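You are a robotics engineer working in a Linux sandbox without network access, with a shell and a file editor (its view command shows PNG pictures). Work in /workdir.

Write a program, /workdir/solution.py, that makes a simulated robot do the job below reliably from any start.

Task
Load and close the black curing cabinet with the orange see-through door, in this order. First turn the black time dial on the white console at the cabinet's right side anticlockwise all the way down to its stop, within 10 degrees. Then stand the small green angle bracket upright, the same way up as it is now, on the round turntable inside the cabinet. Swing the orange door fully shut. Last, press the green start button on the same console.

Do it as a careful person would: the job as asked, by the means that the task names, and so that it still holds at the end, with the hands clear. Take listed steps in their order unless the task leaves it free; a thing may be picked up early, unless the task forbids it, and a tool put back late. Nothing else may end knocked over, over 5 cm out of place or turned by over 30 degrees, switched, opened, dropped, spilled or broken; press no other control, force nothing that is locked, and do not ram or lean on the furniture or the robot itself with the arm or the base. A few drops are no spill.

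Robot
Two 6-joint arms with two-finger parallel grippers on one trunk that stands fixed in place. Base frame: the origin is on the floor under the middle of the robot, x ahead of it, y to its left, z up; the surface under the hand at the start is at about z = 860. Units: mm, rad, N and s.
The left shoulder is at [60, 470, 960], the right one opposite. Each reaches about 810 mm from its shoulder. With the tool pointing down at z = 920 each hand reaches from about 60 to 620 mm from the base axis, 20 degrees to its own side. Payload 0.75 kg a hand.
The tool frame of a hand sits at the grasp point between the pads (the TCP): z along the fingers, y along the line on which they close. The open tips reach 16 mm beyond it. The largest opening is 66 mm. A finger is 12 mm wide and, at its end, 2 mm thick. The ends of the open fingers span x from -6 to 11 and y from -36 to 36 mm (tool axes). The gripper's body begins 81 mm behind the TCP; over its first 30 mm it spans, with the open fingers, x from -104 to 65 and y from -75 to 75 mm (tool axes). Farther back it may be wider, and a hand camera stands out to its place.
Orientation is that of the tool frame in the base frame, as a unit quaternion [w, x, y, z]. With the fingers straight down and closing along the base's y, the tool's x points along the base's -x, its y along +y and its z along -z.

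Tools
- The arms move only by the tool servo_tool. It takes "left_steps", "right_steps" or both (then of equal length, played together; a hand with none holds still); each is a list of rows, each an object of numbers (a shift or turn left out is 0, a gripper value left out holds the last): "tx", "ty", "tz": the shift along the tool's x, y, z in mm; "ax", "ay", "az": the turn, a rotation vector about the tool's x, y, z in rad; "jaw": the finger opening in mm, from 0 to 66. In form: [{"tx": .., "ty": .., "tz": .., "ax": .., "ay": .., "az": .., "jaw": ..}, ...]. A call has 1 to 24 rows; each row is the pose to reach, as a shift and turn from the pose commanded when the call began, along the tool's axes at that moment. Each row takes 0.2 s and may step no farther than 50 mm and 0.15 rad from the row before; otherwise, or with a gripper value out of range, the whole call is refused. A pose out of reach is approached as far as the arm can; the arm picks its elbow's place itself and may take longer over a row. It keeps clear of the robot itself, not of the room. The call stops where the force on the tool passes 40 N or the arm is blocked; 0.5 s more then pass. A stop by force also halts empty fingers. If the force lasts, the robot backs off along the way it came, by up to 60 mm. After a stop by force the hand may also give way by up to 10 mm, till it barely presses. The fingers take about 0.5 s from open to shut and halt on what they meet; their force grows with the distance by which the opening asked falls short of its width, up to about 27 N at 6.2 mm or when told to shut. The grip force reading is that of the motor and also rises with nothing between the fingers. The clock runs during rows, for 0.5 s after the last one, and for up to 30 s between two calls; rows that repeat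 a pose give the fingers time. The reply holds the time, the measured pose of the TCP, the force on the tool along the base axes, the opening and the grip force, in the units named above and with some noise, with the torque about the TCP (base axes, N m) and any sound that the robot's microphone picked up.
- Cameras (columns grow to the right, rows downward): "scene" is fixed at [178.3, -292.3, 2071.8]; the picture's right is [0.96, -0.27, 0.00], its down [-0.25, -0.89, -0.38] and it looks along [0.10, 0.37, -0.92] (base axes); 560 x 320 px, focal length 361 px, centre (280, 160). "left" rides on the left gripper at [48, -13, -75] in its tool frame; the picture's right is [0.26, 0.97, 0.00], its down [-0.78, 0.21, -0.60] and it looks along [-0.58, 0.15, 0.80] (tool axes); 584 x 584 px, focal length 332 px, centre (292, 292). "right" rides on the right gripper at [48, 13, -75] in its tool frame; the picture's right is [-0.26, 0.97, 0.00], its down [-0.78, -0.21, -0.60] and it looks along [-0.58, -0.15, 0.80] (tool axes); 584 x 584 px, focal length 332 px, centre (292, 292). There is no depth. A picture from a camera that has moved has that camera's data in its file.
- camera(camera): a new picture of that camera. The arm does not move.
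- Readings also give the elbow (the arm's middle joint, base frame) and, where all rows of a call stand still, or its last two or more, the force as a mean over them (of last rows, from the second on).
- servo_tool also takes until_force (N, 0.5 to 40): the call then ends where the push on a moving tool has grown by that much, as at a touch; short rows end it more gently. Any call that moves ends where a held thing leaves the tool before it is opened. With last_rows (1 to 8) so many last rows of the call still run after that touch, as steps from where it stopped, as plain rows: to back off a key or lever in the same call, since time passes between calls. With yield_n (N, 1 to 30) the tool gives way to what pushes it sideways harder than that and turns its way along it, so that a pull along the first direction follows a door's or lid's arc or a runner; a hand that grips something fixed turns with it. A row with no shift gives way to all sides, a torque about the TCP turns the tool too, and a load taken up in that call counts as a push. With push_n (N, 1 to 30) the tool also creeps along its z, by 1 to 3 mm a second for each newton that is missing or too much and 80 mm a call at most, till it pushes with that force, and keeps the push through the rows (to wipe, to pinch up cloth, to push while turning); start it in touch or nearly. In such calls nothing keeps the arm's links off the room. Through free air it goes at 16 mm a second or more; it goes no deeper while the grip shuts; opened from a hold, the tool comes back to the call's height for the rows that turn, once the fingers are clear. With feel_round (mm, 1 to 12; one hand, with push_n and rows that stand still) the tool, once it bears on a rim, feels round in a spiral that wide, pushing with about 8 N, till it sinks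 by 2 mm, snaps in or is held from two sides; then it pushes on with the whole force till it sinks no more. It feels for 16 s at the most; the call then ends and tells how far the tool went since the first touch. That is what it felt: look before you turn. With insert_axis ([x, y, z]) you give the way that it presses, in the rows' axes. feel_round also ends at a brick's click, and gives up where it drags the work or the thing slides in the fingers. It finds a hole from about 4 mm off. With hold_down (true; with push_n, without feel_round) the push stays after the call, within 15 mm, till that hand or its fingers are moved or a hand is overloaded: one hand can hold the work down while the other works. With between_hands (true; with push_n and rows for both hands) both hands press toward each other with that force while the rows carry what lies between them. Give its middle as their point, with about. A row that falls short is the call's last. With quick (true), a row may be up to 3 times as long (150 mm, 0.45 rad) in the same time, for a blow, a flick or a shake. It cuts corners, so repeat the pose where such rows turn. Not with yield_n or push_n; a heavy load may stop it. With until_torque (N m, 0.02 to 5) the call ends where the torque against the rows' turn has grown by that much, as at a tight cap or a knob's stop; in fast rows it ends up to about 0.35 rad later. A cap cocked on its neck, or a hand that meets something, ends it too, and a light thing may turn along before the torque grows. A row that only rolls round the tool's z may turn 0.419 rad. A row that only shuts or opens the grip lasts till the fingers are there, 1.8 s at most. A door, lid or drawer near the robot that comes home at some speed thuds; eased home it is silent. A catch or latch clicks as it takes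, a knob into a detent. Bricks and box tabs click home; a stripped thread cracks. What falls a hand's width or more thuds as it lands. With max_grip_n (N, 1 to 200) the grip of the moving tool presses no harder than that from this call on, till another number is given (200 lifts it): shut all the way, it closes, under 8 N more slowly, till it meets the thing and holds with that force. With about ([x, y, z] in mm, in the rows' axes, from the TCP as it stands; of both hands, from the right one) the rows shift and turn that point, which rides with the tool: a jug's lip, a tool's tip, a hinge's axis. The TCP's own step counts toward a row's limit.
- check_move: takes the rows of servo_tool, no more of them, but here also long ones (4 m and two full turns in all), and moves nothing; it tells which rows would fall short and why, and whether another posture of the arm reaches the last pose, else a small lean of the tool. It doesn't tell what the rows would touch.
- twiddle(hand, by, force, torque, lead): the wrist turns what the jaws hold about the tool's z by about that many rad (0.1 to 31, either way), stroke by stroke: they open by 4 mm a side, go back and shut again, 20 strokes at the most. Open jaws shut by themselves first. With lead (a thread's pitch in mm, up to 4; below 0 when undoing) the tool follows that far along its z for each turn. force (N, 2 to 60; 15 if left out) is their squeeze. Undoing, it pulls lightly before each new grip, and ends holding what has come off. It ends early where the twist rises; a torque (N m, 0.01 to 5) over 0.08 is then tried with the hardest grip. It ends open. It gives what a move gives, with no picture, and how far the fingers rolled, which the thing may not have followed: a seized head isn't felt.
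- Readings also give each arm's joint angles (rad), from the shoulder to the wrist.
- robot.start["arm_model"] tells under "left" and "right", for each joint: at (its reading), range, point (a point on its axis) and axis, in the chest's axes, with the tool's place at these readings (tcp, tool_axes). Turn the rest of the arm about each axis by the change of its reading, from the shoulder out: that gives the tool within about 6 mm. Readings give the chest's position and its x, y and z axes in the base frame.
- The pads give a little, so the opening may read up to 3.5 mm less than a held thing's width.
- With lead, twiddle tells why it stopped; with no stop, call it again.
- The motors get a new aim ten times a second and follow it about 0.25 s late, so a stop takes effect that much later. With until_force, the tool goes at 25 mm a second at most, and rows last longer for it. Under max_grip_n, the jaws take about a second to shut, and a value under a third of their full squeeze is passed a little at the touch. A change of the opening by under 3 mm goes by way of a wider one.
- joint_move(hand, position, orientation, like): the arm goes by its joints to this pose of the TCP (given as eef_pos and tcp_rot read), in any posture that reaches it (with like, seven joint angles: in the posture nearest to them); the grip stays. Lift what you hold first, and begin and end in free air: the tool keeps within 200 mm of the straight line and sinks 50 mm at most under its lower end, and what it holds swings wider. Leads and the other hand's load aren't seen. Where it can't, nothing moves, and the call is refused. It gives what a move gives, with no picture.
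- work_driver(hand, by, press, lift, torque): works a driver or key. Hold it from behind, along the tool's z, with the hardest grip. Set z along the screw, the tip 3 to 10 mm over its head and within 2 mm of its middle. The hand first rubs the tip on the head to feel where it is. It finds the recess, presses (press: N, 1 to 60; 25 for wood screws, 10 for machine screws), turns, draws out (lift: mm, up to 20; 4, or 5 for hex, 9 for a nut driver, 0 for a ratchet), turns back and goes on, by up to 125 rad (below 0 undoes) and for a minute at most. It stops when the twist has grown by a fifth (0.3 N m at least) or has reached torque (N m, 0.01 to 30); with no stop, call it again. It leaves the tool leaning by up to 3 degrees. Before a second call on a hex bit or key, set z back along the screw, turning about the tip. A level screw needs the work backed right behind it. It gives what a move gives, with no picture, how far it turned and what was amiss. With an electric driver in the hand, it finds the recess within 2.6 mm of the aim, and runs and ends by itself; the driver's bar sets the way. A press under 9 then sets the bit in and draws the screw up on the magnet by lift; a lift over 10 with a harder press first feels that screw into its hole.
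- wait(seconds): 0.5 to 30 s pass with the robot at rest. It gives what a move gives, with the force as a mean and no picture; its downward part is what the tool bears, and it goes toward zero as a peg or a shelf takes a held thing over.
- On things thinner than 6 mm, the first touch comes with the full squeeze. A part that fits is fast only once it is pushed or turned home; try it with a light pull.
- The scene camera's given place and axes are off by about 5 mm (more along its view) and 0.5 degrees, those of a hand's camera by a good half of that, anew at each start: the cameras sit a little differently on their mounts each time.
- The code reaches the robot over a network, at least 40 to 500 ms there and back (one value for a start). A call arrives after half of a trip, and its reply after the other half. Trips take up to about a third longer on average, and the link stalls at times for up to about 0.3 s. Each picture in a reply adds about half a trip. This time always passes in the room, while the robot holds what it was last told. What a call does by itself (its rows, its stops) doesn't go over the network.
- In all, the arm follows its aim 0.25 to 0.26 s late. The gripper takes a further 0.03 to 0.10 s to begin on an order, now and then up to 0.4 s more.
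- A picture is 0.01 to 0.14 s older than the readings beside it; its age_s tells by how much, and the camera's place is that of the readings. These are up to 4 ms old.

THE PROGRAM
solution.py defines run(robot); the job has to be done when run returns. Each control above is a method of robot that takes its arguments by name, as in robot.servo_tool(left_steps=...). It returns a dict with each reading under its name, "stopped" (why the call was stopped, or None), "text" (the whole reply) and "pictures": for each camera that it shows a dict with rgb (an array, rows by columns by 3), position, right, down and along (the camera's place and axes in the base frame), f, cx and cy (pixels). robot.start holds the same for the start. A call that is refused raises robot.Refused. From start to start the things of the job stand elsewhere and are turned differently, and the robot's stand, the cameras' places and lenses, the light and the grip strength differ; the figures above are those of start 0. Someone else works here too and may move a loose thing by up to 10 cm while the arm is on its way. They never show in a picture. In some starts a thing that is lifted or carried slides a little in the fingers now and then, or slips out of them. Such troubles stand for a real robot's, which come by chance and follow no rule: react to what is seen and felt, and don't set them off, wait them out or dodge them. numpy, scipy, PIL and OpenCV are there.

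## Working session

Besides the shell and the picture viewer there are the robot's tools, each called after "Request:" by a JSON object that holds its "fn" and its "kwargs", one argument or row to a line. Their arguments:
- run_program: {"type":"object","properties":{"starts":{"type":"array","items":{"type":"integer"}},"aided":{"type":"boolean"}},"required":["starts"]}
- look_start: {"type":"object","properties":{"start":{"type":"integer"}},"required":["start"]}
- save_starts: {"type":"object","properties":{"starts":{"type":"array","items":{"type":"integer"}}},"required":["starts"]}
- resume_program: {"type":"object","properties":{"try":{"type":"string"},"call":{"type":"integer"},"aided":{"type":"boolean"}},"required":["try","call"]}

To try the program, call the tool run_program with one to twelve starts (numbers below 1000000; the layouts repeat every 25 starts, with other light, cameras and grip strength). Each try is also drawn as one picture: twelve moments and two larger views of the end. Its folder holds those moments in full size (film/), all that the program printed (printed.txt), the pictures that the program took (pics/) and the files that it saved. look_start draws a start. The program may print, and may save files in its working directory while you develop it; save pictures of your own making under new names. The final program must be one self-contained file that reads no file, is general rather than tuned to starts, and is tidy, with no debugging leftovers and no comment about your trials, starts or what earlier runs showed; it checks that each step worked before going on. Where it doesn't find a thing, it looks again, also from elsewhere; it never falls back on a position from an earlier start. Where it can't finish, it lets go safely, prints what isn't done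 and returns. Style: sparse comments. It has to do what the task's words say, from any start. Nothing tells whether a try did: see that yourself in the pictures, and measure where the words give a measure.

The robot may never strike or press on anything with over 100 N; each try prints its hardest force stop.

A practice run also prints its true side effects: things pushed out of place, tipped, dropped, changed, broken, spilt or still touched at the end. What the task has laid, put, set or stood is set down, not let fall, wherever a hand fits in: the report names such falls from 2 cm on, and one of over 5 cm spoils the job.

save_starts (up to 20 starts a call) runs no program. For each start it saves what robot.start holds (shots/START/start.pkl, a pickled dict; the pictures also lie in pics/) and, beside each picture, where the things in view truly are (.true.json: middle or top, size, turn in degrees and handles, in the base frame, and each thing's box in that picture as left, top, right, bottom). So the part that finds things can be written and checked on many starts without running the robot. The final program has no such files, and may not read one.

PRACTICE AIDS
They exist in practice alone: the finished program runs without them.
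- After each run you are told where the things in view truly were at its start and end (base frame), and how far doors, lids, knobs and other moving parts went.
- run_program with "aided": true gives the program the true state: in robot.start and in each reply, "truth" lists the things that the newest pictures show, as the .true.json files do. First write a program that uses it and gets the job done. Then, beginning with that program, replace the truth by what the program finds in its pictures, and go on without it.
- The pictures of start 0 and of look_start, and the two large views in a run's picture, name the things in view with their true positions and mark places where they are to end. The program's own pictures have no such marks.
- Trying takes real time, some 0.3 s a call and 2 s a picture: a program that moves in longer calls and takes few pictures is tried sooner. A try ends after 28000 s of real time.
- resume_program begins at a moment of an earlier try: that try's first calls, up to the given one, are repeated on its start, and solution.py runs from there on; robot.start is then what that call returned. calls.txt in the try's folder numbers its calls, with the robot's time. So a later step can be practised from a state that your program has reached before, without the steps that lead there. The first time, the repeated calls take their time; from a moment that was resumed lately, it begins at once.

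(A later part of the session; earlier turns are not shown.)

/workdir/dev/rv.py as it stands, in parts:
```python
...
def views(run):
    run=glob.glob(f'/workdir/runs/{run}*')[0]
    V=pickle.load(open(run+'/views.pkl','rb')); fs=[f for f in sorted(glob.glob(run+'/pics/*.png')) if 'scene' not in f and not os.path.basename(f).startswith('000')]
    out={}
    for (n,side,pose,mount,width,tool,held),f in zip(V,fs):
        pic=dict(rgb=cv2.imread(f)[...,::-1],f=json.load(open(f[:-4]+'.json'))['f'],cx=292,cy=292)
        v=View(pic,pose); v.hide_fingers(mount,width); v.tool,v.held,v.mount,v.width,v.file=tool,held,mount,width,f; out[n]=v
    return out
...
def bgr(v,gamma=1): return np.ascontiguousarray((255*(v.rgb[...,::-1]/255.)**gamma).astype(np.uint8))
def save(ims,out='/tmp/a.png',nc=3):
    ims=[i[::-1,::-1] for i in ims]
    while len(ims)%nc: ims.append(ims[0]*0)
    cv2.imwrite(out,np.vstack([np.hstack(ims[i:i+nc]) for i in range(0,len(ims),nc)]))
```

Request:
{"fn": "run_program", "kwargs": {
  "starts": [160,169,177]
}}

```text
start 160: the program ran to its end; ended at 178 s after 97 calls; force stops 2, the hardest at 40 N; side effects: none; picture: runs/018_start160/film.png
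truly, at the start (base frame, mm): curing cabinet time dial middle [484.0, -210.0, 925.0], turned to 100.0 degrees (shut 0.0, open 100.0); resin bracket middle [369.0, -230.0, 878.0], turned -162.0 degrees; curing cabinet door middle [336.0, 146.0, 991.0], turned to 100.0 degrees (shut 0.0, open 105.0); curing cabinet start button middle [488.0, -277.0, 921.0], slid to -0.0 (shut 0.0, open 3.0); filament dryer power switch middle [484.0, 417.0, 920.0], turned to -0.0 degrees (shut 0.0, open 44.0); resin bracket middle [345.0, 443.0, 878.0], turned -88.0 degrees; filament dryer heat dial middle [491.0, 350.0, 921.0], turned to -0.0 degrees (shut 0.0, open 100.0); filament dryer lid middle [577.0, 565.0, 951.0], turned to -0.0 degrees (shut 0.0, open 92.0); filament dryer start button middle [494.0, 283.0, 917.0], slid to -0.0 (shut 0.0, open 3.0); filament spool middle [355.0, 670.0, 885.0], turned -90.0 degrees; resin bracket middle [345.0, 263.0, 878.0], turned -95.0 degrees; vacuum chamber lid middle [571.0, -570.0, 977.0], turned to -0.0 degrees (shut 0.0, open 92.0)
truly, at the end (base frame, mm): curing cabinet time dial middle [484.0, -210.0, 925.0], turned to -0.0 degrees (shut 0.0, open 100.0); curing cabinet door middle [459.0, 6.0, 991.0], turned to -0.0 degrees (shut 0.0, open 105.0); resin bracket middle [345.0, 443.0, 878.0], turned -88.0 degrees; filament dryer power switch middle [484.0, 417.0, 920.0], turned to -0.0 degrees (shut 0.0, open 44.0); filament dryer heat dial middle [491.0, 350.0, 921.0], turned to -0.0 degrees (shut 0.0, open 100.0); filament spool middle [355.0, 670.0, 885.0], turned -90.0 degrees; vacuum chamber lid middle [571.0, -570.0, 977.0], turned to -0.0 degrees (shut 0.0, open 92.0); resin bracket middle [345.0, 263.0, 878.0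], turned -95.0 degrees; filament dryer start button middle [494.0, 283.0, 917.0], slid to -0.0 (shut 0.0, open 3.0); filament dryer lid middle [577.0, 565.0, 951.0], turned to -0.0 degrees (shut 0.0, open 92.0); vacuum chamber vent dial middle [505.0, -683.0, 931.0], turned to 90.0 degrees (shut 0.0, open 90.0)
truly, parts that move: curing cabinet time dial turns from 0 (shut) to 100 (open) degrees: 100 at the start, -0 to 100 on the way, -0 at the end; curing cabinet door turns from 0 (shut) to 105 (open) degrees: 100 at the start, -0 to 100 on the way, -0 at the end; curing cabinet start button slides from 0 (shut) to 3 (open) mm: -0 at the start, -0 to 0.4 on the way, -0 at the end; filament dryer power switch turns from 0 (shut) to 44 (open) degrees: -0 at the start, -0 to -0 on the way, -0 at the end; filament dryer heat dial turns from 0 (shut) to 100 (open) degrees: -0 at the start, -0 to -0 on the way, -0 at the end; filament dryer lid turns from 0 (shut) to 92 (open) degrees: -0 at the start, -0 to -0 on the way, -0 at the end; filament dryer start button slides from 0 (shut) to 3 (open) mm: -0 at the start, -0 to -0 on the way, -0 at the end; vacuum chamber lid turns from 0 (shut) to 92 (open) degrees: -0 at the start, -0 to -0 on the way, -0 at the end
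Trying again: the bracket is not where it was.
Trying again: the right arm stopped in row 9 (right hand): the force on the tool passed its limit at 40 N (the readings are from after the stop); the commanded pose is now the measured one.

start 169: the program ran to its end; ended at 168 s after 101 calls; force stops 0; side effects: none; picture: runs/018_start169/film.png
truly, at the start (base frame, mm): curing cabinet time dial middle [484.0, -310.0, 925.0], turned to 100.0 degrees (shut 0.0, open 100.0); resin bracket middle [405.0, -205.0, 878.0], turned -73.0 degrees; curing cabinet door middle [336.0, 46.0, 991.0], turned to 100.0 degrees (shut 0.0, open 105.0); curing cabinet start button middle [488.0, -377.0, 921.0], slid to -0.0 (shut 0.0, open 3.0); filament dryer lid middle [577.0, 465.0, 951.0], turned to -0.0 degrees (shut 0.0, open 92.0); filament spool middle [355.0, 570.0, 885.0], turned -90.0 degrees; resin bracket middle [345.0, 401.0, 878.0], turned -88.0 degrees; filament dryer power switch middle [484.0, 317.0, 920.0], turned to -0.0 degrees (shut 0.0, open 44.0); filament dryer heat dial middle [491.0, 250.0, 921.0], turned to -0.0 degrees (shut 0.0, open 100.0); filament printer stop button middle [457.0, 717.0, 927.0], slid to -0.0 (shut 0.0, open 3.0); resin bracket middle [345.0, 221.0, 878.0], turned -95.0 degrees; filament dryer start button middle [494.0, 183.0, 917.0], slid to -0.0 (shut 0.0, open 3.0); filament printer start button middle [457.0, 780.0, 927.0], slid to -0.0 (shut 0.0, open 3.0); vacuum chamber lid middle [571.0, -670.0, 977.0], turned to -0.0 degrees (shut 0.0, open 92.0)
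truly, at the end (base frame, mm): curing cabinet time dial middle [484.0, -310.0, 925.0], turned to -0.0 degrees (shut 0.0, open 100.0); curing cabinet door middle [459.0, -94.0, 991.0], turned to -0.0 degrees (shut 0.0, open 105.0); curing cabinet start button middle [488.0, -377.0, 921.0], slid to -0.0 (shut 0.0, open 3.0); filament spool middle [355.0, 570.0, 885.0], turned -90.0 degrees; resin bracket middle [345.0, 401.0, 878.0], turned -88.0 degrees; filament dryer power switch middle [484.0, 317.0, 920.0], turned to -0.0 degrees (shut 0.0, open 44.0); filament dryer lid middle [577.0, 465.0, 951.0], turned to -0.0 degrees (shut 0.0, open 92.0); filament printer stop button middle [457.0, 717.0, 927.0], slid to -0.0 (shut 0.0, open 3.0); resin bracket middle [345.0, 221.0, 878.0], turned -95.0 degrees; vacuum chamber lid middle [571.0, -670.0, 977.0], turned to -0.0 degrees (shut 0.0, open 92.0); filament dryer heat dial middle [491.0, 250.0, 921.0], turned to -0.0 degrees (shut 0.0, open 100.0)
truly, parts that move: curing cabinet time dial turns from 0 (shut) to 100 (open) degrees: 100 at the start, -0 to 100 on the way, -0 at the end; curing cabinet door turns from 0 (shut) to 105 (open) degrees: 100 at the start, -0 to 100 on the way, -0 at the end; curing cabinet start button slides from 0 (shut) to 3 (open) mm: -0 at the start, -0 to 3 on the way, -0 at the end; filament dryer lid turns from 0 (shut) to 92 (open) degrees: -0 at the start, -0 to -0 on the way, -0 at the end; filament dryer power switch turns from 0 (shut) to 44 (open) degrees: -0 at the start, -0 to -0 on the way, -0 at the end; filament dryer heat dial turns from 0 (shut) to 100 (open) degrees: -0 at the start, -0 to -0 on the way, -0 at the end; filament printer stop button slides from 0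 (shut) to 3 (open) mm: -0 at the start, -0 to -0 on the way, -0 at the end; filament dryer start button slides from 0 (shut) to 3 (open) mm: -0 at the start, -0 to -0 on the way, -0 at the end
Trying again: the bracket is not where it was.

start 177: the program ran to its end; ended at 250 s after 130 calls; force stops 0; side effects: none; picture: runs/018_start177/film.png
truly, at the start (base frame, mm): curing cabinet time dial middle [484.0, -310.0, 925.0], turned to 100.0 degrees (shut 0.0, open 100.0); resin bracket middle [288.0, -285.0, 878.0], turned 157.0 degrees; curing cabinet door middle [336.0, 46.0, 991.0], turned to 100.0 degrees (shut 0.0, open 105.0); curing cabinet start button middle [488.0, -377.0, 921.0], slid to -0.0 (shut 0.0, open 3.0); filament spool middle [355.0, 570.0, 885.0], turned -90.0 degrees; curing cabinet power switch middle [486.0, -243.0, 931.0], turned to 44.0 degrees (shut 0.0, open 44.0); filament dryer lid middle [577.0, 465.0, 951.0], turned to -0.0 degrees (shut 0.0, open 92.0); resin bracket middle [446.0, 300.0, 878.0], turned -88.0 degrees
truly, at the end (base frame, mm): curing cabinet time dial middle [484.0, -310.0, 925.0], turned to -0.0 degrees (shut 0.0, open 100.0); curing cabinet door middle [459.0, -94.0, 991.0], turned to -0.0 degrees (shut 0.0, open 105.0); curing cabinet start button middle [488.0, -377.0, 921.0], slid to -0.0 (shut 0.0, open 3.0); filament spool middle [355.0, 570.0, 885.0], turned -90.0 degrees; filament dryer lid middle [577.0, 465.0, 951.0], turned to -0.0 degrees (shut 0.0, open 92.0); resin bracket middle [446.0, 300.0, 878.0], turned -88.0 degrees; vacuum chamber lid middle [571.0, -670.0, 977.0], turned to -0.0 degrees (shut 0.0, open 92.0)
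truly, parts that move: curing cabinet time dial turns from 0 (shut) to 100 (open) degrees: 100 at the start, -0 to 100 on the way, -0 at the end; curing cabinet door turns from 0 (shut) to 105 (open) degrees: 100 at the start, -0 to 100 on the way, -0 at the end; curing cabinet start button slides from 0 (shut) to 3 (open) mm: -0 at the start, -0 to 3 on the way, -0 at the end; curing cabinet power switch turns from 0 (shut) to 44 (open) degrees: 44 at the start, 44 to 44 on the way, 44 at the end; filament dryer lid turns from 0 (shut) to 92 (open) degrees: -0 at the start, -0 to -0 on the way, -0 at the end; curing cabinet turntable turns from 0 (shut) to 360 (open) degrees: 0 at the start, 0 to 1.5 on the way, 1.2 at the end; vacuum chamber lid turns from 0 (shut) to 92 (open) degrees: -0 at the start, -0 to -0 on the way, -0 at the end; print bench motor mount drawer slides from 0 (shut) to 328 (open) mm: 0 at the start, 0 to 0 on the way, 0 at the end
Trying again: the bracket is not where it was.
Trying again: the bracket sits badly in the fingers.
```

```bash
cd /workdir && python dev/sum.py 018 | cut -c1-240 | grep -v "^   | dial"
```

```text
018_start160 {'r': '487.2 -207. 857.1'} Fmax34 
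   Pr16.6 grasp[0] goal[ 70. 232. 22.] h20.0 
   !INJECT ('move', -20, 70, 30) (-121,-24 h-72 m0.27) (-123,-20 h-73 m0.18) 
   Pr16.6 grasp[0] goal[ 70. 232. 22.] h20.0 (-122,-23 h-73 m0.29) (-122,-23 h-73 m0.23) w49.0 H0.25/1.7 H0.10/2.8 (67,233 h18 m0.30) | door98.5 dial-47.3 door21.0 
   !follow: Trouble the right arm stopped in row 9 (right hand): the force on the tool passed its limit at 40 N (the readings are fro door0.0 dial-49.2 c0.16 | | 
   !follow: Trouble the right arm stopped in row 8 (right hand): the force on the tool passed its limit at 40 N (the readings are fro dial-49.3 c0.44 |
018_start169 {'r': '483.8 -305.5 860.4'} Fmax34 
   Pr10.9 grasp[0] goal[ 88. 220. 22.] h10.0 
   !INJECT ('move', -40, -20, -25) (-88,108 h18 m0.31) (-87,107 h18 m0.32) 
   Pr10.9 grasp[0] goal[ 88. 220. 22.] h10.0 (-88,106 h17 m0.23) (-88,106 h18 m0.23) w49.0 H0.13/0.6 H0.05/1.4 (81,221 h11 m0.38) | door100.0 dial-50.1 door25.5 door0.0 dial-49.7 c0.17 | | dial-49.6 c0.44 |
018_start177 {'r': '491. -314.7 860.3'} Fmax32 
   Pr16.6 grasp[3] goal[-140. 65. 0.] h-90.0 
   !INJECT ('move', -20, 70, 30) (-204,26 h-113 m0.18) (-205,26 h-113 m0.30) 
   Pr16.6 grasp[3] goal[-140. 65. 0.] h-90.0 (-203,26 h-113 m0.29) (-204,26 h-113 m0.26) w49.2 H0.13/2.3 (-140,67 h-90 m0.30) 
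   Pr16.6 grasp[0] goal[ 76. 220. 22.] h0.0 (-140,65 h-90 m0.41) (-141,65 h-90 m0.30) w48.9 H0.17/9.5 (-89,218 h-0 m0.24) 
   Pr16.6 grasp[0] goal[ 76. 220. 22.] h0.0 (-88,219 h-0 m0.34) (-90,219 h-0 m0.32) w48.9 H0.26/1.4 H0.89/0.5 (77,224 h0 m0.49) | door100.5 dial-49.5 door20.0 door0.0 dial-49.8 c0.13 | | dial-49.6 c0.45 |
```

```bash
cd /workdir && for s in 160 177; do grep -A22 "put_back .*DONE" runs/018_start$s/log.txt | cut -c1-150 | sed -n 2,14p; done; cat > /tmp/t.py <<'E'
import sys; sys.path.insert(0,'/workdir/dev')
from rv import *
ims=[]
for r in ('018_start160','018_start177'):
    V=views(r); ks=sorted(V)
    for n in ks[-3:]:
        im=bgr(V[n],0.8)[::-1,::-1].copy(); cv2.putText(im,r[-3:]+' '+str(n),(10,30),0,1,(0,0,255),2); ims.append(cv2.resize(im,(440,440),interpolation=cv2.INTER_AREA))
cv2.imwrite('/tmp/a.png',np.vstack([np.hstack(ims[i:i+3]) for i in range(0,len(ims),3)]))
E
python /tmp/t.py
```

```text
follow [0.0s] #89 r t163.0 tcp[-39. -68. 101.] e[ 1.3 -0.5  0.8] 0.4d F[10  9 -3] w0.3 q[  68    0  216 -112   55  155]  
follow [0.0s] #90 r t164.2 tcp[-26. -69.  87.] e[ 0.2 -1.  -0.3] 0.4d F[-10  -6   2] w0.3 q[  65    6  215 -119   51  160]  
follow [0.0s] #91 r t165.8 tcp[-18. -67.  80.] e[-0.4  0.4 -0.1] 0.3d F[-11  -6   1] w0.3 q[  64    9  213 -121   49  162]  
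  note #92 servo_tool ['heard: click, click, click, click']
  !follow: Trouble the right arm stopped in row 8 (right hand): the force on the tool passed its limit at 40 N (the readings are from after the stop);
  note #93 servo_tool ['heard: click']
withdraw [0.0s] #93 tcp[-41. -59.  93.]
resync [0.0s] right
follow [0.0s] #95 r t173.3 tcp[-83.   2. 169.] e[-0.6 -0.5  0.7] 0.3d F[ 3  1 -7] w65.8 q[ 92  -4 193 -81  88 133]  
view [0.0s] #96 right share0 dm[-3.2  0.9  3.1]
learn [0.1s] True cab[ 487.2 -207.   857.1] h0.1 tilt0.0 off[-0.6 -0.1  0.1  2.3  1.  -0.4] res[ 0.1 -0.  -0.6]
read_console [0.2s] -49.3 hidden0.08
corr 0.44
follow [0.0s] #121 r t232.8 tcp[-42. -68.  98.] e[-0.1 -0.1 -0.3] 0.3d F[ 1 -1  6] w0.0 q[  38  -15  246 -196   34  219]  
follow [0.0s] #122 r t234.1 tcp[-27. -66.  88.] e[1.3 1.4 1.5] 0.6d F[-11  -2   3] w0.0 q[  36   -8  243 -213   36  235]  
follow [0.0s] #123 r t235.2 tcp[-28. -69.  85.] e[ 0.2 -1.2 -0.7] 0.3d F[0 0 4] w0.0 q[  36   -7  243 -210   36  233]  
follow [0.0s] #124 r t236.9 tcp[-19. -67.  79.] e[0.3 0.7 0.1] 0.1d F[-11  -2   4] w0.0 q[  35   -3  241 -219   37  242]  
  note #125 servo_tool ['heard: click']
  !follow: Trouble the right arm stopped in row 9 (right hand): the force on the tool changed by as much as was asked; the commanded pose now lies on 
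withdraw [0.0s] #126 tcp[-37. -70.  95.]
resync [0.0s] right
follow [0.0s] #128 r t245.6 tcp[-77.  19. 170.] e[ 0.2 -2.1 -0.1] 0.5d F[ -8 -10  -4] w65.8 q[ 76 -16 205 -82  92 136]  
view [0.0s] #129 right share0 dm[-1.1  1.7  2. ]
learn [0.1s] True cab[ 491.  -314.7  860.3] h-0.2 tilt0.0 off[ 0.8  0.2 -0.4 -3.3  0.9 -0.7] res[-0.   0.1  0.5]
read_console [0.2s] -49.6 hidden0.05
corr 0.45
```

View /tmp/a.png

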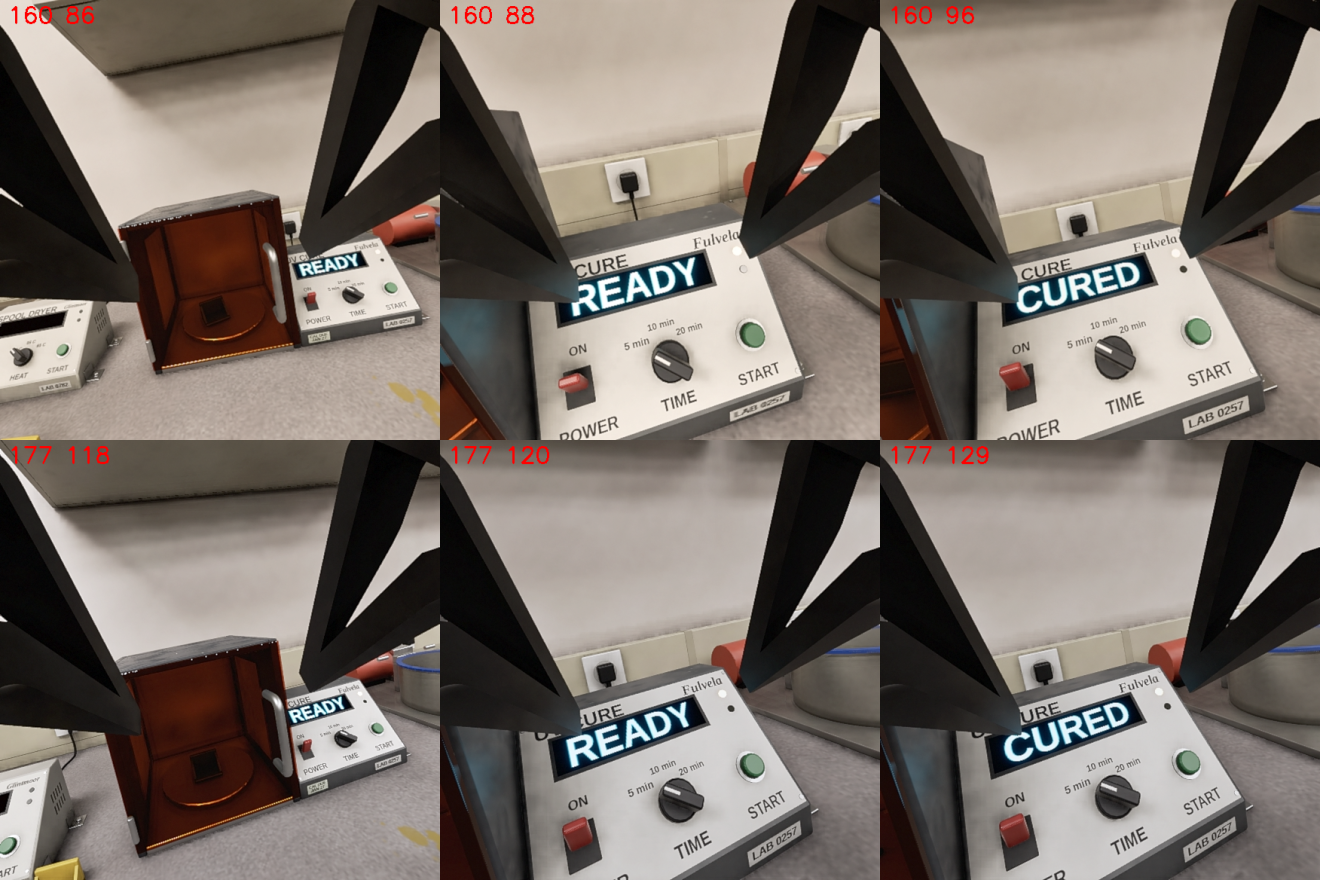

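View /workdir/runs/018_start177/film.png

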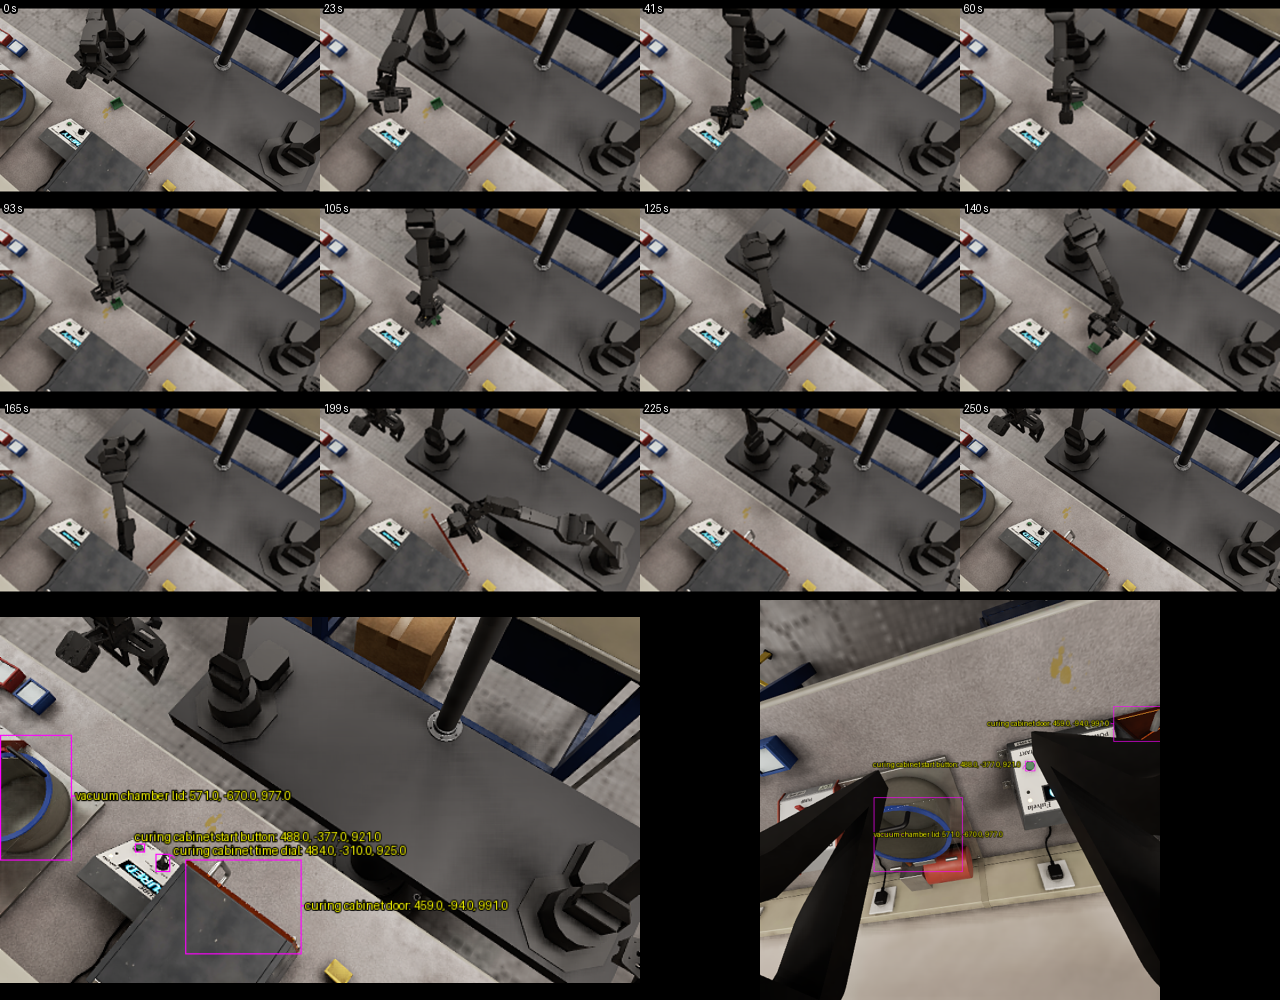

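```bash
cd /workdir && cat > solution.py <<'E'
import numpy as np, re
def run(robot):
    def go(rows, **k):
        r = robot.servo_tool(right_steps=rows, **k)
        h = re.search(r"heard: (.*)", r["text"])
        return r, (h.group(1).count("click") if h else 0), ("" if not r["stopped"] else "X" if "limit" in r["stopped"] else "f") + (re.search(r"row (\d+)", r["stopped"]).group(1) if r["stopped"] else "")
    s = robot.start
    pos, rot, q = list(s["right_eef_pos"]), list(s["right_tcp_rot"]), list(s["right_joint angles"])
    rng = np.random.default_rng(0)
    for name, jaw, grip in (("shut", 0, 200), ("jaw4", 4, 200), ("soft", 0, 4)):
        out = []
        for k in range(8):
            go([{"tz": -8, "jaw": 12}, {"tz": -12, "jaw": 12}])
            go([{"jaw": jaw}], max_grip_n=grip)
            robot.joint_move(hand="right", position=pos, orientation=rot, like=q)
            dx, dy = rng.uniform(-2, 2, 2)
            r, c, st = go([{"tx": dx, "ty": dy, "tz": i + 1.0} for i in range(16)], until_force=10)
            d = np.round(np.array(r["right_eef_pos"]) - pos).astype(int)
            r2, c2, st2 = go([{"tz": -3}, {"tz": -8}, {"tz": -14}])
            out.append(f"{c}{st}/{c2}{st2}{d}")
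        print(name, r["right_grip_width"], " ".join(out))
E
```

```text
(no output)
```

Request:
{"fn": "resume_program", "kwargs": {
  "try": "018_start160",
  "call": 91
}}

```text
start 160: the program ran to its end; ended at 358 s after 120 calls; force stops 1, the hardest at 40 N; side effects: none; picture: runs/019_start160/film.png
truly, at the start (base frame, mm): curing cabinet time dial middle [484.0, -210.0, 925.0], turned to 100.0 degrees (shut 0.0, open 100.0); resin bracket middle [369.0, -230.0, 878.0], turned -162.0 degrees; curing cabinet door middle [336.0, 146.0, 991.0], turned to 100.0 degrees (shut 0.0, open 105.0); curing cabinet start button middle [488.0, -277.0, 921.0], slid to -0.0 (shut 0.0, open 3.0); filament dryer power switch middle [484.0, 417.0, 920.0], turned to -0.0 degrees (shut 0.0, open 44.0); resin bracket middle [345.0, 443.0, 878.0], turned -88.0 degrees; filament dryer heat dial middle [491.0, 350.0, 921.0], turned to -0.0 degrees (shut 0.0, open 100.0); filament dryer lid middle [577.0, 565.0, 951.0], turned to -0.0 degrees (shut 0.0, open 92.0); filament dryer start button middle [494.0, 283.0, 917.0], slid to -0.0 (shut 0.0, open 3.0); filament spool middle [355.0, 670.0, 885.0], turned -90.0 degrees; resin bracket middle [345.0, 263.0, 878.0], turned -95.0 degrees; vacuum chamber lid middle [571.0, -570.0, 977.0], turned to -0.0 degrees (shut 0.0, open 92.0)
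truly, at the end (base frame, mm): curing cabinet time dial middle [484.0, -210.0, 925.0], turned to -0.0 degrees (shut 0.0, open 100.0); curing cabinet door middle [459.0, 6.0, 991.0], turned to -0.0 degrees (shut 0.0, open 105.0); vacuum chamber lid middle [571.0, -570.0, 977.0], turned to -0.0 degrees (shut 0.0, open 92.0); print bench motor mount drawer middle [450.0, -70.0, 693.0], slid to 0.0 (shut 0.0, open 328.0); resin bracket middle [345.0, 443.0, 878.0], turned -88.0 degrees; filament dryer power switch middle [484.0, 417.0, 920.0], turned to -0.0 degrees (shut 0.0, open 44.0); filament dryer heat dial middle [491.0, 350.0, 921.0], turned to -0.0 degrees (shut 0.0, open 100.0); filament spool middle [355.0, 670.0, 885.0], turned -90.0 degrees; resin bracket middle [345.0, 263.0, 878.0], turned -95.0 degrees; curing cabinet plug middle [881.0, -230.0, 960.0], turned -90.0 degrees; filament dryer start button middle [494.0, 283.0, 917.0], slid to -0.0 (shut 0.0, open 3.0); print bench tape drawer middle [450.0, -70.0, 558.0], slid to 0.0 (shut 0.0, open 328.0); filament dryer lid middle [577.0, 565.0, 951.0], turned to -0.0 degrees (shut 0.0, open 92.0)
truly, parts that move: curing cabinet time dial turns from 0 (shut) to 100 (open) degrees: 100 at the start, -0 to 100 on the way, -0 at the end; curing cabinet door turns from 0 (shut) to 105 (open) degrees: 100 at the start, -0 to 100 on the way, -0 at the end; curing cabinet start button slides from 0 (shut) to 3 (open) mm: -0 at the start, -0 to 3 on the way, -0 at the end; filament dryer power switch turns from 0 (shut) to 44 (open) degrees: -0 at the start, -0 to -0 on the way, -0 at the end; filament dryer heat dial turns from 0 (shut) to 100 (open) degrees: -0 at the start, -0 to -0 on the way, -0 at the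 end; filament dryer lid turns from 0 (shut) to 92 (open) degrees: -0 at the start, -0 to -0 on the way, -0 at the end; filament dryer start button slides from 0 (shut) to 3 (open) mm: -0 at the start, -0 to -0 on the way, -0 at the end; vacuum chamber lid turns from 0 (shut) to 92 (open) degrees: -0 at the start, -0 to -0 on the way, -0 at the end
shut 0.0 3f10/2[ 1 -1 -7] 1f9/2[ 1 -3 -7] 1f9/4[-1 -1 -9] 1f9/1[ 0 -1 -9] 1f9/2[ 0 -1 -9] 1f8/2[ 0 -3 -8] 1f9/4[ 0 -3 -8] 1f9/2[-1 -3 -9]
jaw4 3.8 1f9/3[ -1  -2 -10] 1f10/2[ 0 -2 -8] 1f9/2[ 1 -3 -8] 1f10/2[-1 -2 -9] 1f9/4[ 0 -2 -9] 1f9/4[ -1  -1 -10] 1f9/2[ 0 -2 -9] 1f9/2[ 0 -2 -9]
soft 0.3 1f9/2[ 1 -1 -8] 1f9/4[ 0 -3 -8] 1f10/3[ 0  0 -8] 1f9/3[ 0 -2 -8] 1f9/2[ 0 -3 -9] 1f8/1[ 0 -2 -8] 1f9/1[ 0 -1 -8] 1f10/1[ 1 -1 -8]
```

```bash
cd /workdir && cat > solution.py <<'E'
import numpy as np, re
def run(robot):
    def go(rows, **k):
        r = robot.servo_tool(right_steps=rows, **k)
        h = re.search(r"heard: (.*)", r["text"])
        return r, (h.group(1).count("click") if h else 0), ("" if not r["stopped"] else "X" if "limit" in r["stopped"] else "f") + (re.search(r"row (\d+)", r["stopped"]).group(1) if r["stopped"] else "")
    s = robot.start
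    pos, rot, q = list(s["right_eef_pos"]), list(s["right_tcp_rot"]), list(s["right_joint angles"])
    rng = np.random.default_rng(0)
    n = np.array([0.743, 0, -0.669])
    def back():
        r2, c2, st2 = go([{"tz": -3}, {"tz": -8}, {"tz": -14}])
        robot.joint_move(hand="right", position=pos, orientation=rot, like=q)
        return f"/{c2}{st2}"
    back()
    for force in (4, 7, 10):
        out = []
        for k in range(7):
            dx, dy = rng.uniform(-2, 2, 2)
            r, c, st = go([{"tx": dx, "ty": dy, "tz": i + 1.0} for i in range(16)], until_force=force)
            out.append(f"{c}{st}:{(np.array(r['right_eef_pos']) - pos) @ n:.1f}F{-np.array(r['right_ft_force']) @ n:.0f}" + back())
        print(force, " ".join(out))
    for k in range(4):
        out = []; more = 3
        for i in range(16):
            r, c, st = go([{"tz": 1.0}])
            out.append(f"{(np.array(r['right_eef_pos']) - pos) @ n:.1f}F{-np.array(r['right_ft_force']) @ n:.0f}" + "c" * c + st)
            if c or more < 3: more -= 1
            if more < (0 if k < 2 else 3): break
        print("steps", " ".join(out), back())
E
```

```text
(no output)
```

Request:
{"fn": "resume_program", "kwargs": {
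  "try": "018_start160",
  "call": 91
}}

```text
start 160: the program ran to its end; ended at 311 s after 99 calls; force stops 0; side effects: none; picture: runs/020_start160/film.png
truly, at the start (base frame, mm): curing cabinet time dial middle [484.0, -210.0, 925.0], turned to 100.0 degrees (shut 0.0, open 100.0); resin bracket middle [369.0, -230.0, 878.0], turned -162.0 degrees; curing cabinet door middle [336.0, 146.0, 991.0], turned to 100.0 degrees (shut 0.0, open 105.0); curing cabinet start button middle [488.0, -277.0, 921.0], slid to -0.0 (shut 0.0, open 3.0); filament dryer power switch middle [484.0, 417.0, 920.0], turned to -0.0 degrees (shut 0.0, open 44.0); resin bracket middle [345.0, 443.0, 878.0], turned -88.0 degrees; filament dryer heat dial middle [491.0, 350.0, 921.0], turned to -0.0 degrees (shut 0.0, open 100.0); filament dryer lid middle [577.0, 565.0, 951.0], turned to -0.0 degrees (shut 0.0, open 92.0); filament dryer start button middle [494.0, 283.0, 917.0], slid to -0.0 (shut 0.0, open 3.0); filament spool middle [355.0, 670.0, 885.0], turned -90.0 degrees; resin bracket middle [345.0, 263.0, 878.0], turned -95.0 degrees; vacuum chamber lid middle [571.0, -570.0, 977.0], turned to -0.0 degrees (shut 0.0, open 92.0)
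truly, at the end (base frame, mm): curing cabinet time dial middle [484.0, -210.0, 925.0], turned to -0.0 degrees (shut 0.0, open 100.0); curing cabinet door middle [459.0, 6.0, 991.0], turned to -0.0 degrees (shut 0.0, open 105.0); vacuum chamber lid middle [571.0, -570.0, 977.0], turned to -0.0 degrees (shut 0.0, open 92.0); print bench motor mount drawer middle [450.0, -70.0, 693.0], slid to 0.0 (shut 0.0, open 328.0); resin bracket middle [345.0, 443.0, 878.0], turned -88.0 degrees; filament dryer heat dial middle [491.0, 350.0, 921.0], turned to -0.0 degrees (shut 0.0, open 100.0); filament spool middle [355.0, 670.0, 885.0], turned -90.0 degrees; curing cabinet plug middle [881.0, -230.0, 960.0], turned -90.0 degrees; resin bracket middle [345.0, 263.0, 878.0], turned -95.0 degrees; filament dryer start button middle [494.0, 283.0, 917.0], slid to -0.0 (shut 0.0, open 3.0); print bench tape drawer middle [450.0, -70.0, 558.0], slid to 0.0 (shut 0.0, open 328.0)
truly, parts that move: curing cabinet time dial turns from 0 (shut) to 100 (open) degrees: 100 at the start, -0 to 100 on the way, -0 at the end; curing cabinet door turns from 0 (shut) to 105 (open) degrees: 100 at the start, -0 to 100 on the way, -0 at the end; curing cabinet start button slides from 0 (shut) to 3 (open) mm: -0 at the start, -0 to 3 on the way, -0 at the end; filament dryer power switch turns from 0 (shut) to 44 (open) degrees: -0 at the start, -0 to -0 on the way, -0 at the end; filament dryer heat dial turns from 0 (shut) to 100 (open) degrees: -0 at the start, -0 to -0 on the way, -0 at the end; filament dryer lid turns from 0 (shut) to 92 (open) degrees: -0 at the start, -0 to -0 on the way, -0 at the end; filament dryer start button slides from 0 (shut) to 3 (open) mm: -0 at the start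, -0 to -0 on the way, -0 at the end; vacuum chamber lid turns from 0 (shut) to 92 (open) degrees: -0 at the start, -0 to -0 on the way, -0 at the end
4 0f6:3.8F-3/0 1f7:5.8F2/2 1f8:5.6F2/3 1f8:5.7F2/3 1f8:5.7F1/4 0f5:3.0F-0/0 0f5:3.4F-1/0
7 1f8:5.4F1/2 1f9:5.5F-1/4 1f8:5.8F1/1 1f9:5.6F3/3 1f8:5.7F2/1 1f8:5.6F1/2 2f9:5.4F0/3
10 1f9:5.8F2/3 1f9:5.7F2/4 2f9:5.9F3/1 1f9:5.6F3/4 1f9:5.8F3/3 1f10:5.8F2/4 1f9:5.6F1/2
steps 1.8F9 2.6F10 3.4F11 4.1F11 5.3F12c 5.6F13 5.8F20 6.1F23 /1
steps 3.0F5 3.3F7 3.4F10 3.8F10 4.1F11c 5.6F13 5.7F14 5.9F18 /2
steps 3.1F6 3.2F6 3.3F6 3.8F11 4.7F10c /4
steps 2.3F9 2.5F10 3.3F10 3.8F11 5.3F11c /4
```

```bash
cd /workdir && ls && wc -l src/*.py && cat dev/build.sh && cat src/a_geometry.py
```

```text
dev
pics
runs
shots
solution.py
src
start0
  167 src/a_geometry.py
  297 src/b_vision.py
  253 src/c_arm.py
  182 src/d_cell.py
  523 src/e_job.py
 1422 total
#!/bin/bash
cd /workdir
cat src/a_geometry.py src/b_vision.py src/c_arm.py src/d_cell.py src/e_job.py > /tmp/sol.py
cp /tmp/sol.py solution.py
if [ "$1" != "final" ]; then cat dev/harness.py >> solution.py; fi
"""Sets the curing cabinet's dial, loads the green bracket, shuts the door and starts the cure.

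Places are 4x4 poses in the cabinet's frame: its origin is on the bench under the dial's pivot, x points
into the cabinet, y to its left and z up. The console's face serves as a target on which each arm learns
where the cabinet stands and how far its joints are from their readings.
"""
from collections import namedtuple
from contextlib import contextmanager, suppress
from functools import partial
from itertools import product

import cv2
import numpy as np
from scipy.ndimage import map_coordinates
from scipy.optimize import least_squares
from scipy.spatial.transform import Rotation

DEG = np.pi / 180
X, Y, Z = 0, 1, 2


class Trouble(Exception):
    """A step did not go as planned."""


class Hopeless(Exception):
    """A step cannot be done, and trying again could do harm."""


def spin(axis, angle):
    angle = np.asarray(angle, float)
    pose = np.tile(np.eye(4), angle.shape + (1, 1))
    i, j = (axis + 1) % 3, (axis + 2) % 3
    pose[..., i, i] = pose[..., j, j] = np.cos(angle)
    pose[..., j, i] = np.sin(angle)
    pose[..., i, j] = -np.sin(angle)
    return pose


def shift(x, y, z):
    offset = np.stack(np.broadcast_arrays(x, y, z), -1)
    pose = np.tile(np.eye(4), offset.shape[:-1] + (1, 1))
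    pose[..., :3, 3] = offset
    return pose


def pose_of(turn, place=(0, 0, 0)):
    pose = shift(*place)
    pose[:3, :3] = Rotation.from_rotvec(turn).as_matrix()
    return pose


def turn_of(pose):
    return Rotation.from_matrix(pose[..., :3, :3]).as_rotvec()


def nudge(pose, change):
    """Turns a pose about its own origin and shifts it, both in the outer frame's axes."""
    moved = pose_of(change[:3]) @ pose
    moved[:3, 3] = pose[:3, 3] + change[3:]
    return moved


def difference(pose, other):
    return np.r_[turn_of(pose @ inv(other)), pose[:3, 3] - other[:3, 3]]


def apply(pose, points):
    points = np.asarray(points, float)
    if points.ndim == 1:
        return pose[..., :3, :3] @ points + pose[..., :3, 3]
    return points @ np.swapaxes(pose[..., :3, :3], -1, -2) + pose[..., None, :3, 3]


def pointing(yaw, pitch, roll=0.0):
    """A tool whose fingers point along the compass direction yaw, pitch below level."""
    return spin(Z, yaw) @ spin(Y, np.pi / 2 + np.asarray(pitch)) @ spin(Z, roll)


def between(first, last):
    change = difference(last, first)
    count = int(max(norm(change[3:]) / 8, norm(change[:3]) / 0.05)) + 2
    return np.array([nudge(first, change * part) for part in np.linspace(0, 1, count)])


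def heading_of(pose):
    return np.arctan2(pose[..., 1, 0], pose[..., 0, 0])


def wrap(angle):
    return (angle + np.pi) % (2 * np.pi) - np.pi


def block(low, high, pose=np.eye(4)):
    low, high = np.array(low, float), np.array(high, float)
    return inv(pose @ shift(*(low + high) / 2)), (high - low) / 2


def distance(points, blocks):
    into, half = (np.array(column, np.float32) for column in zip(*blocks))
    local = into[:, :3, :3] @ points.reshape(-1, 3).T.astype(np.float32) + into[:, :3, 3:]
    outside = np.maximum(np.abs(local) - half[..., None], 0)
    return np.sqrt((outside * outside).sum(1).min(0)).reshape(points.shape[:-1])


inv, norm = np.linalg.inv, np.linalg.norm

BENCH_HEIGHT = 860.0
BENCH_EDGE = -232.0

# The console's face: origin at the dial's pivot, x to the right, y up the slope, z out of the face.
PANEL = shift(0, 0, 58) @ spin(Z, -90 * DEG) @ spin(X, 48 * DEG)
FACE = (-97.0, 97.0, -38.0, 92.3)
DISPLAY = (-77.9, 53.7, 42.7, 75.4)
SWITCH_PLATE = (-77.4, -57.7, -11.9, 11.9)
BUTTON = np.array([67.6, 0.0, 7.5])
RIB_TOP = 25.0
DIAL_STOP = -50 * DEG

PLATE = np.array([88.0, 220.0, 22.0])
HINGE = np.array([-36.0, 338.0, 0.0])
DOOR_WIDTH, DOOR_BOTTOM, DOOR_TOP = 236.0, 13.0, 249.0

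# A bracket: origin under its middle, x toward its upright leg, y along its length.
BRACKET = np.array([(x, y, z) for y in (-24.6, 24.6) for x, z in
                    ((-17.6, 0.4), (17.6, 0.4), (17.6, 35.6), (13.2, 35.6), (-17.6, 4.8))])

SUPPORTS = [block((-900, -1500, -200), (900, 1500, 0)),
            block((-27, 100, 0), (205, 340, 12)),
            block((3, 135, 0), (173, 305, 22))]
FURNITURE = [block((-28, 100, 0), (205, 114, 250)),
             block((-28, 326, 0), (205, 340, 250)),
             block((-28, 100, 238), (205, 340, 250)),
             block((190, 100, 0), (205, 340, 250)),
             block((-100, -41, -60), (100, 95, 0), PANEL),
             block((-28, -112, 0), (130, 100, 28)),
             block((62, -100, 0), (130, 100, 130)),
             block((-78, -12, 0), (-57, 18, 24), PANEL),
             block((-36, -1500, 0), (400, -236, 12)),
             block((-18, -412, 0), (195, -304, 150)),
             block((12, -440, 0), (170, -277, 150)),
             block((38, -465, 0), (400, -252, 150)),
             block((-48, -1500, 0), (400, -430, 170)),
             block((-35, 390, 0), (400, 1500, 135)),
             block((-20, -1500, 560), (400, 1500, 900)),
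             block((240, -1500, 0), (400, 1500, 900))]
CONTROLS = [block((-15, -15, 0), (15, 15, RIB_TOP), PANEL), block((56, -12, 0), (80, 12, 8), PANEL)]


def door_pose(angle):
    """The door's outer face lies in x = 0 of this pose and runs from the hinge along -y."""
    return shift(*HINGE) @ spin(Z, -np.asarray(angle))


DOOR = [block((0, -DOOR_WIDTH - 1, 0), (6, 0, DOOR_TOP)), block((-43, -213, 76), (0, -199, 186))]


def door_blocks(angle):
    return [(into @ inv(door_pose(angle)), half) for into, half in DOOR]


def bracket_block(pose):
    return block((-18, -25, 0), (18, 25, 36), pose)


def in_cabinet(place):
    return place[X] > -50 and 112 < place[Y] < 328
```

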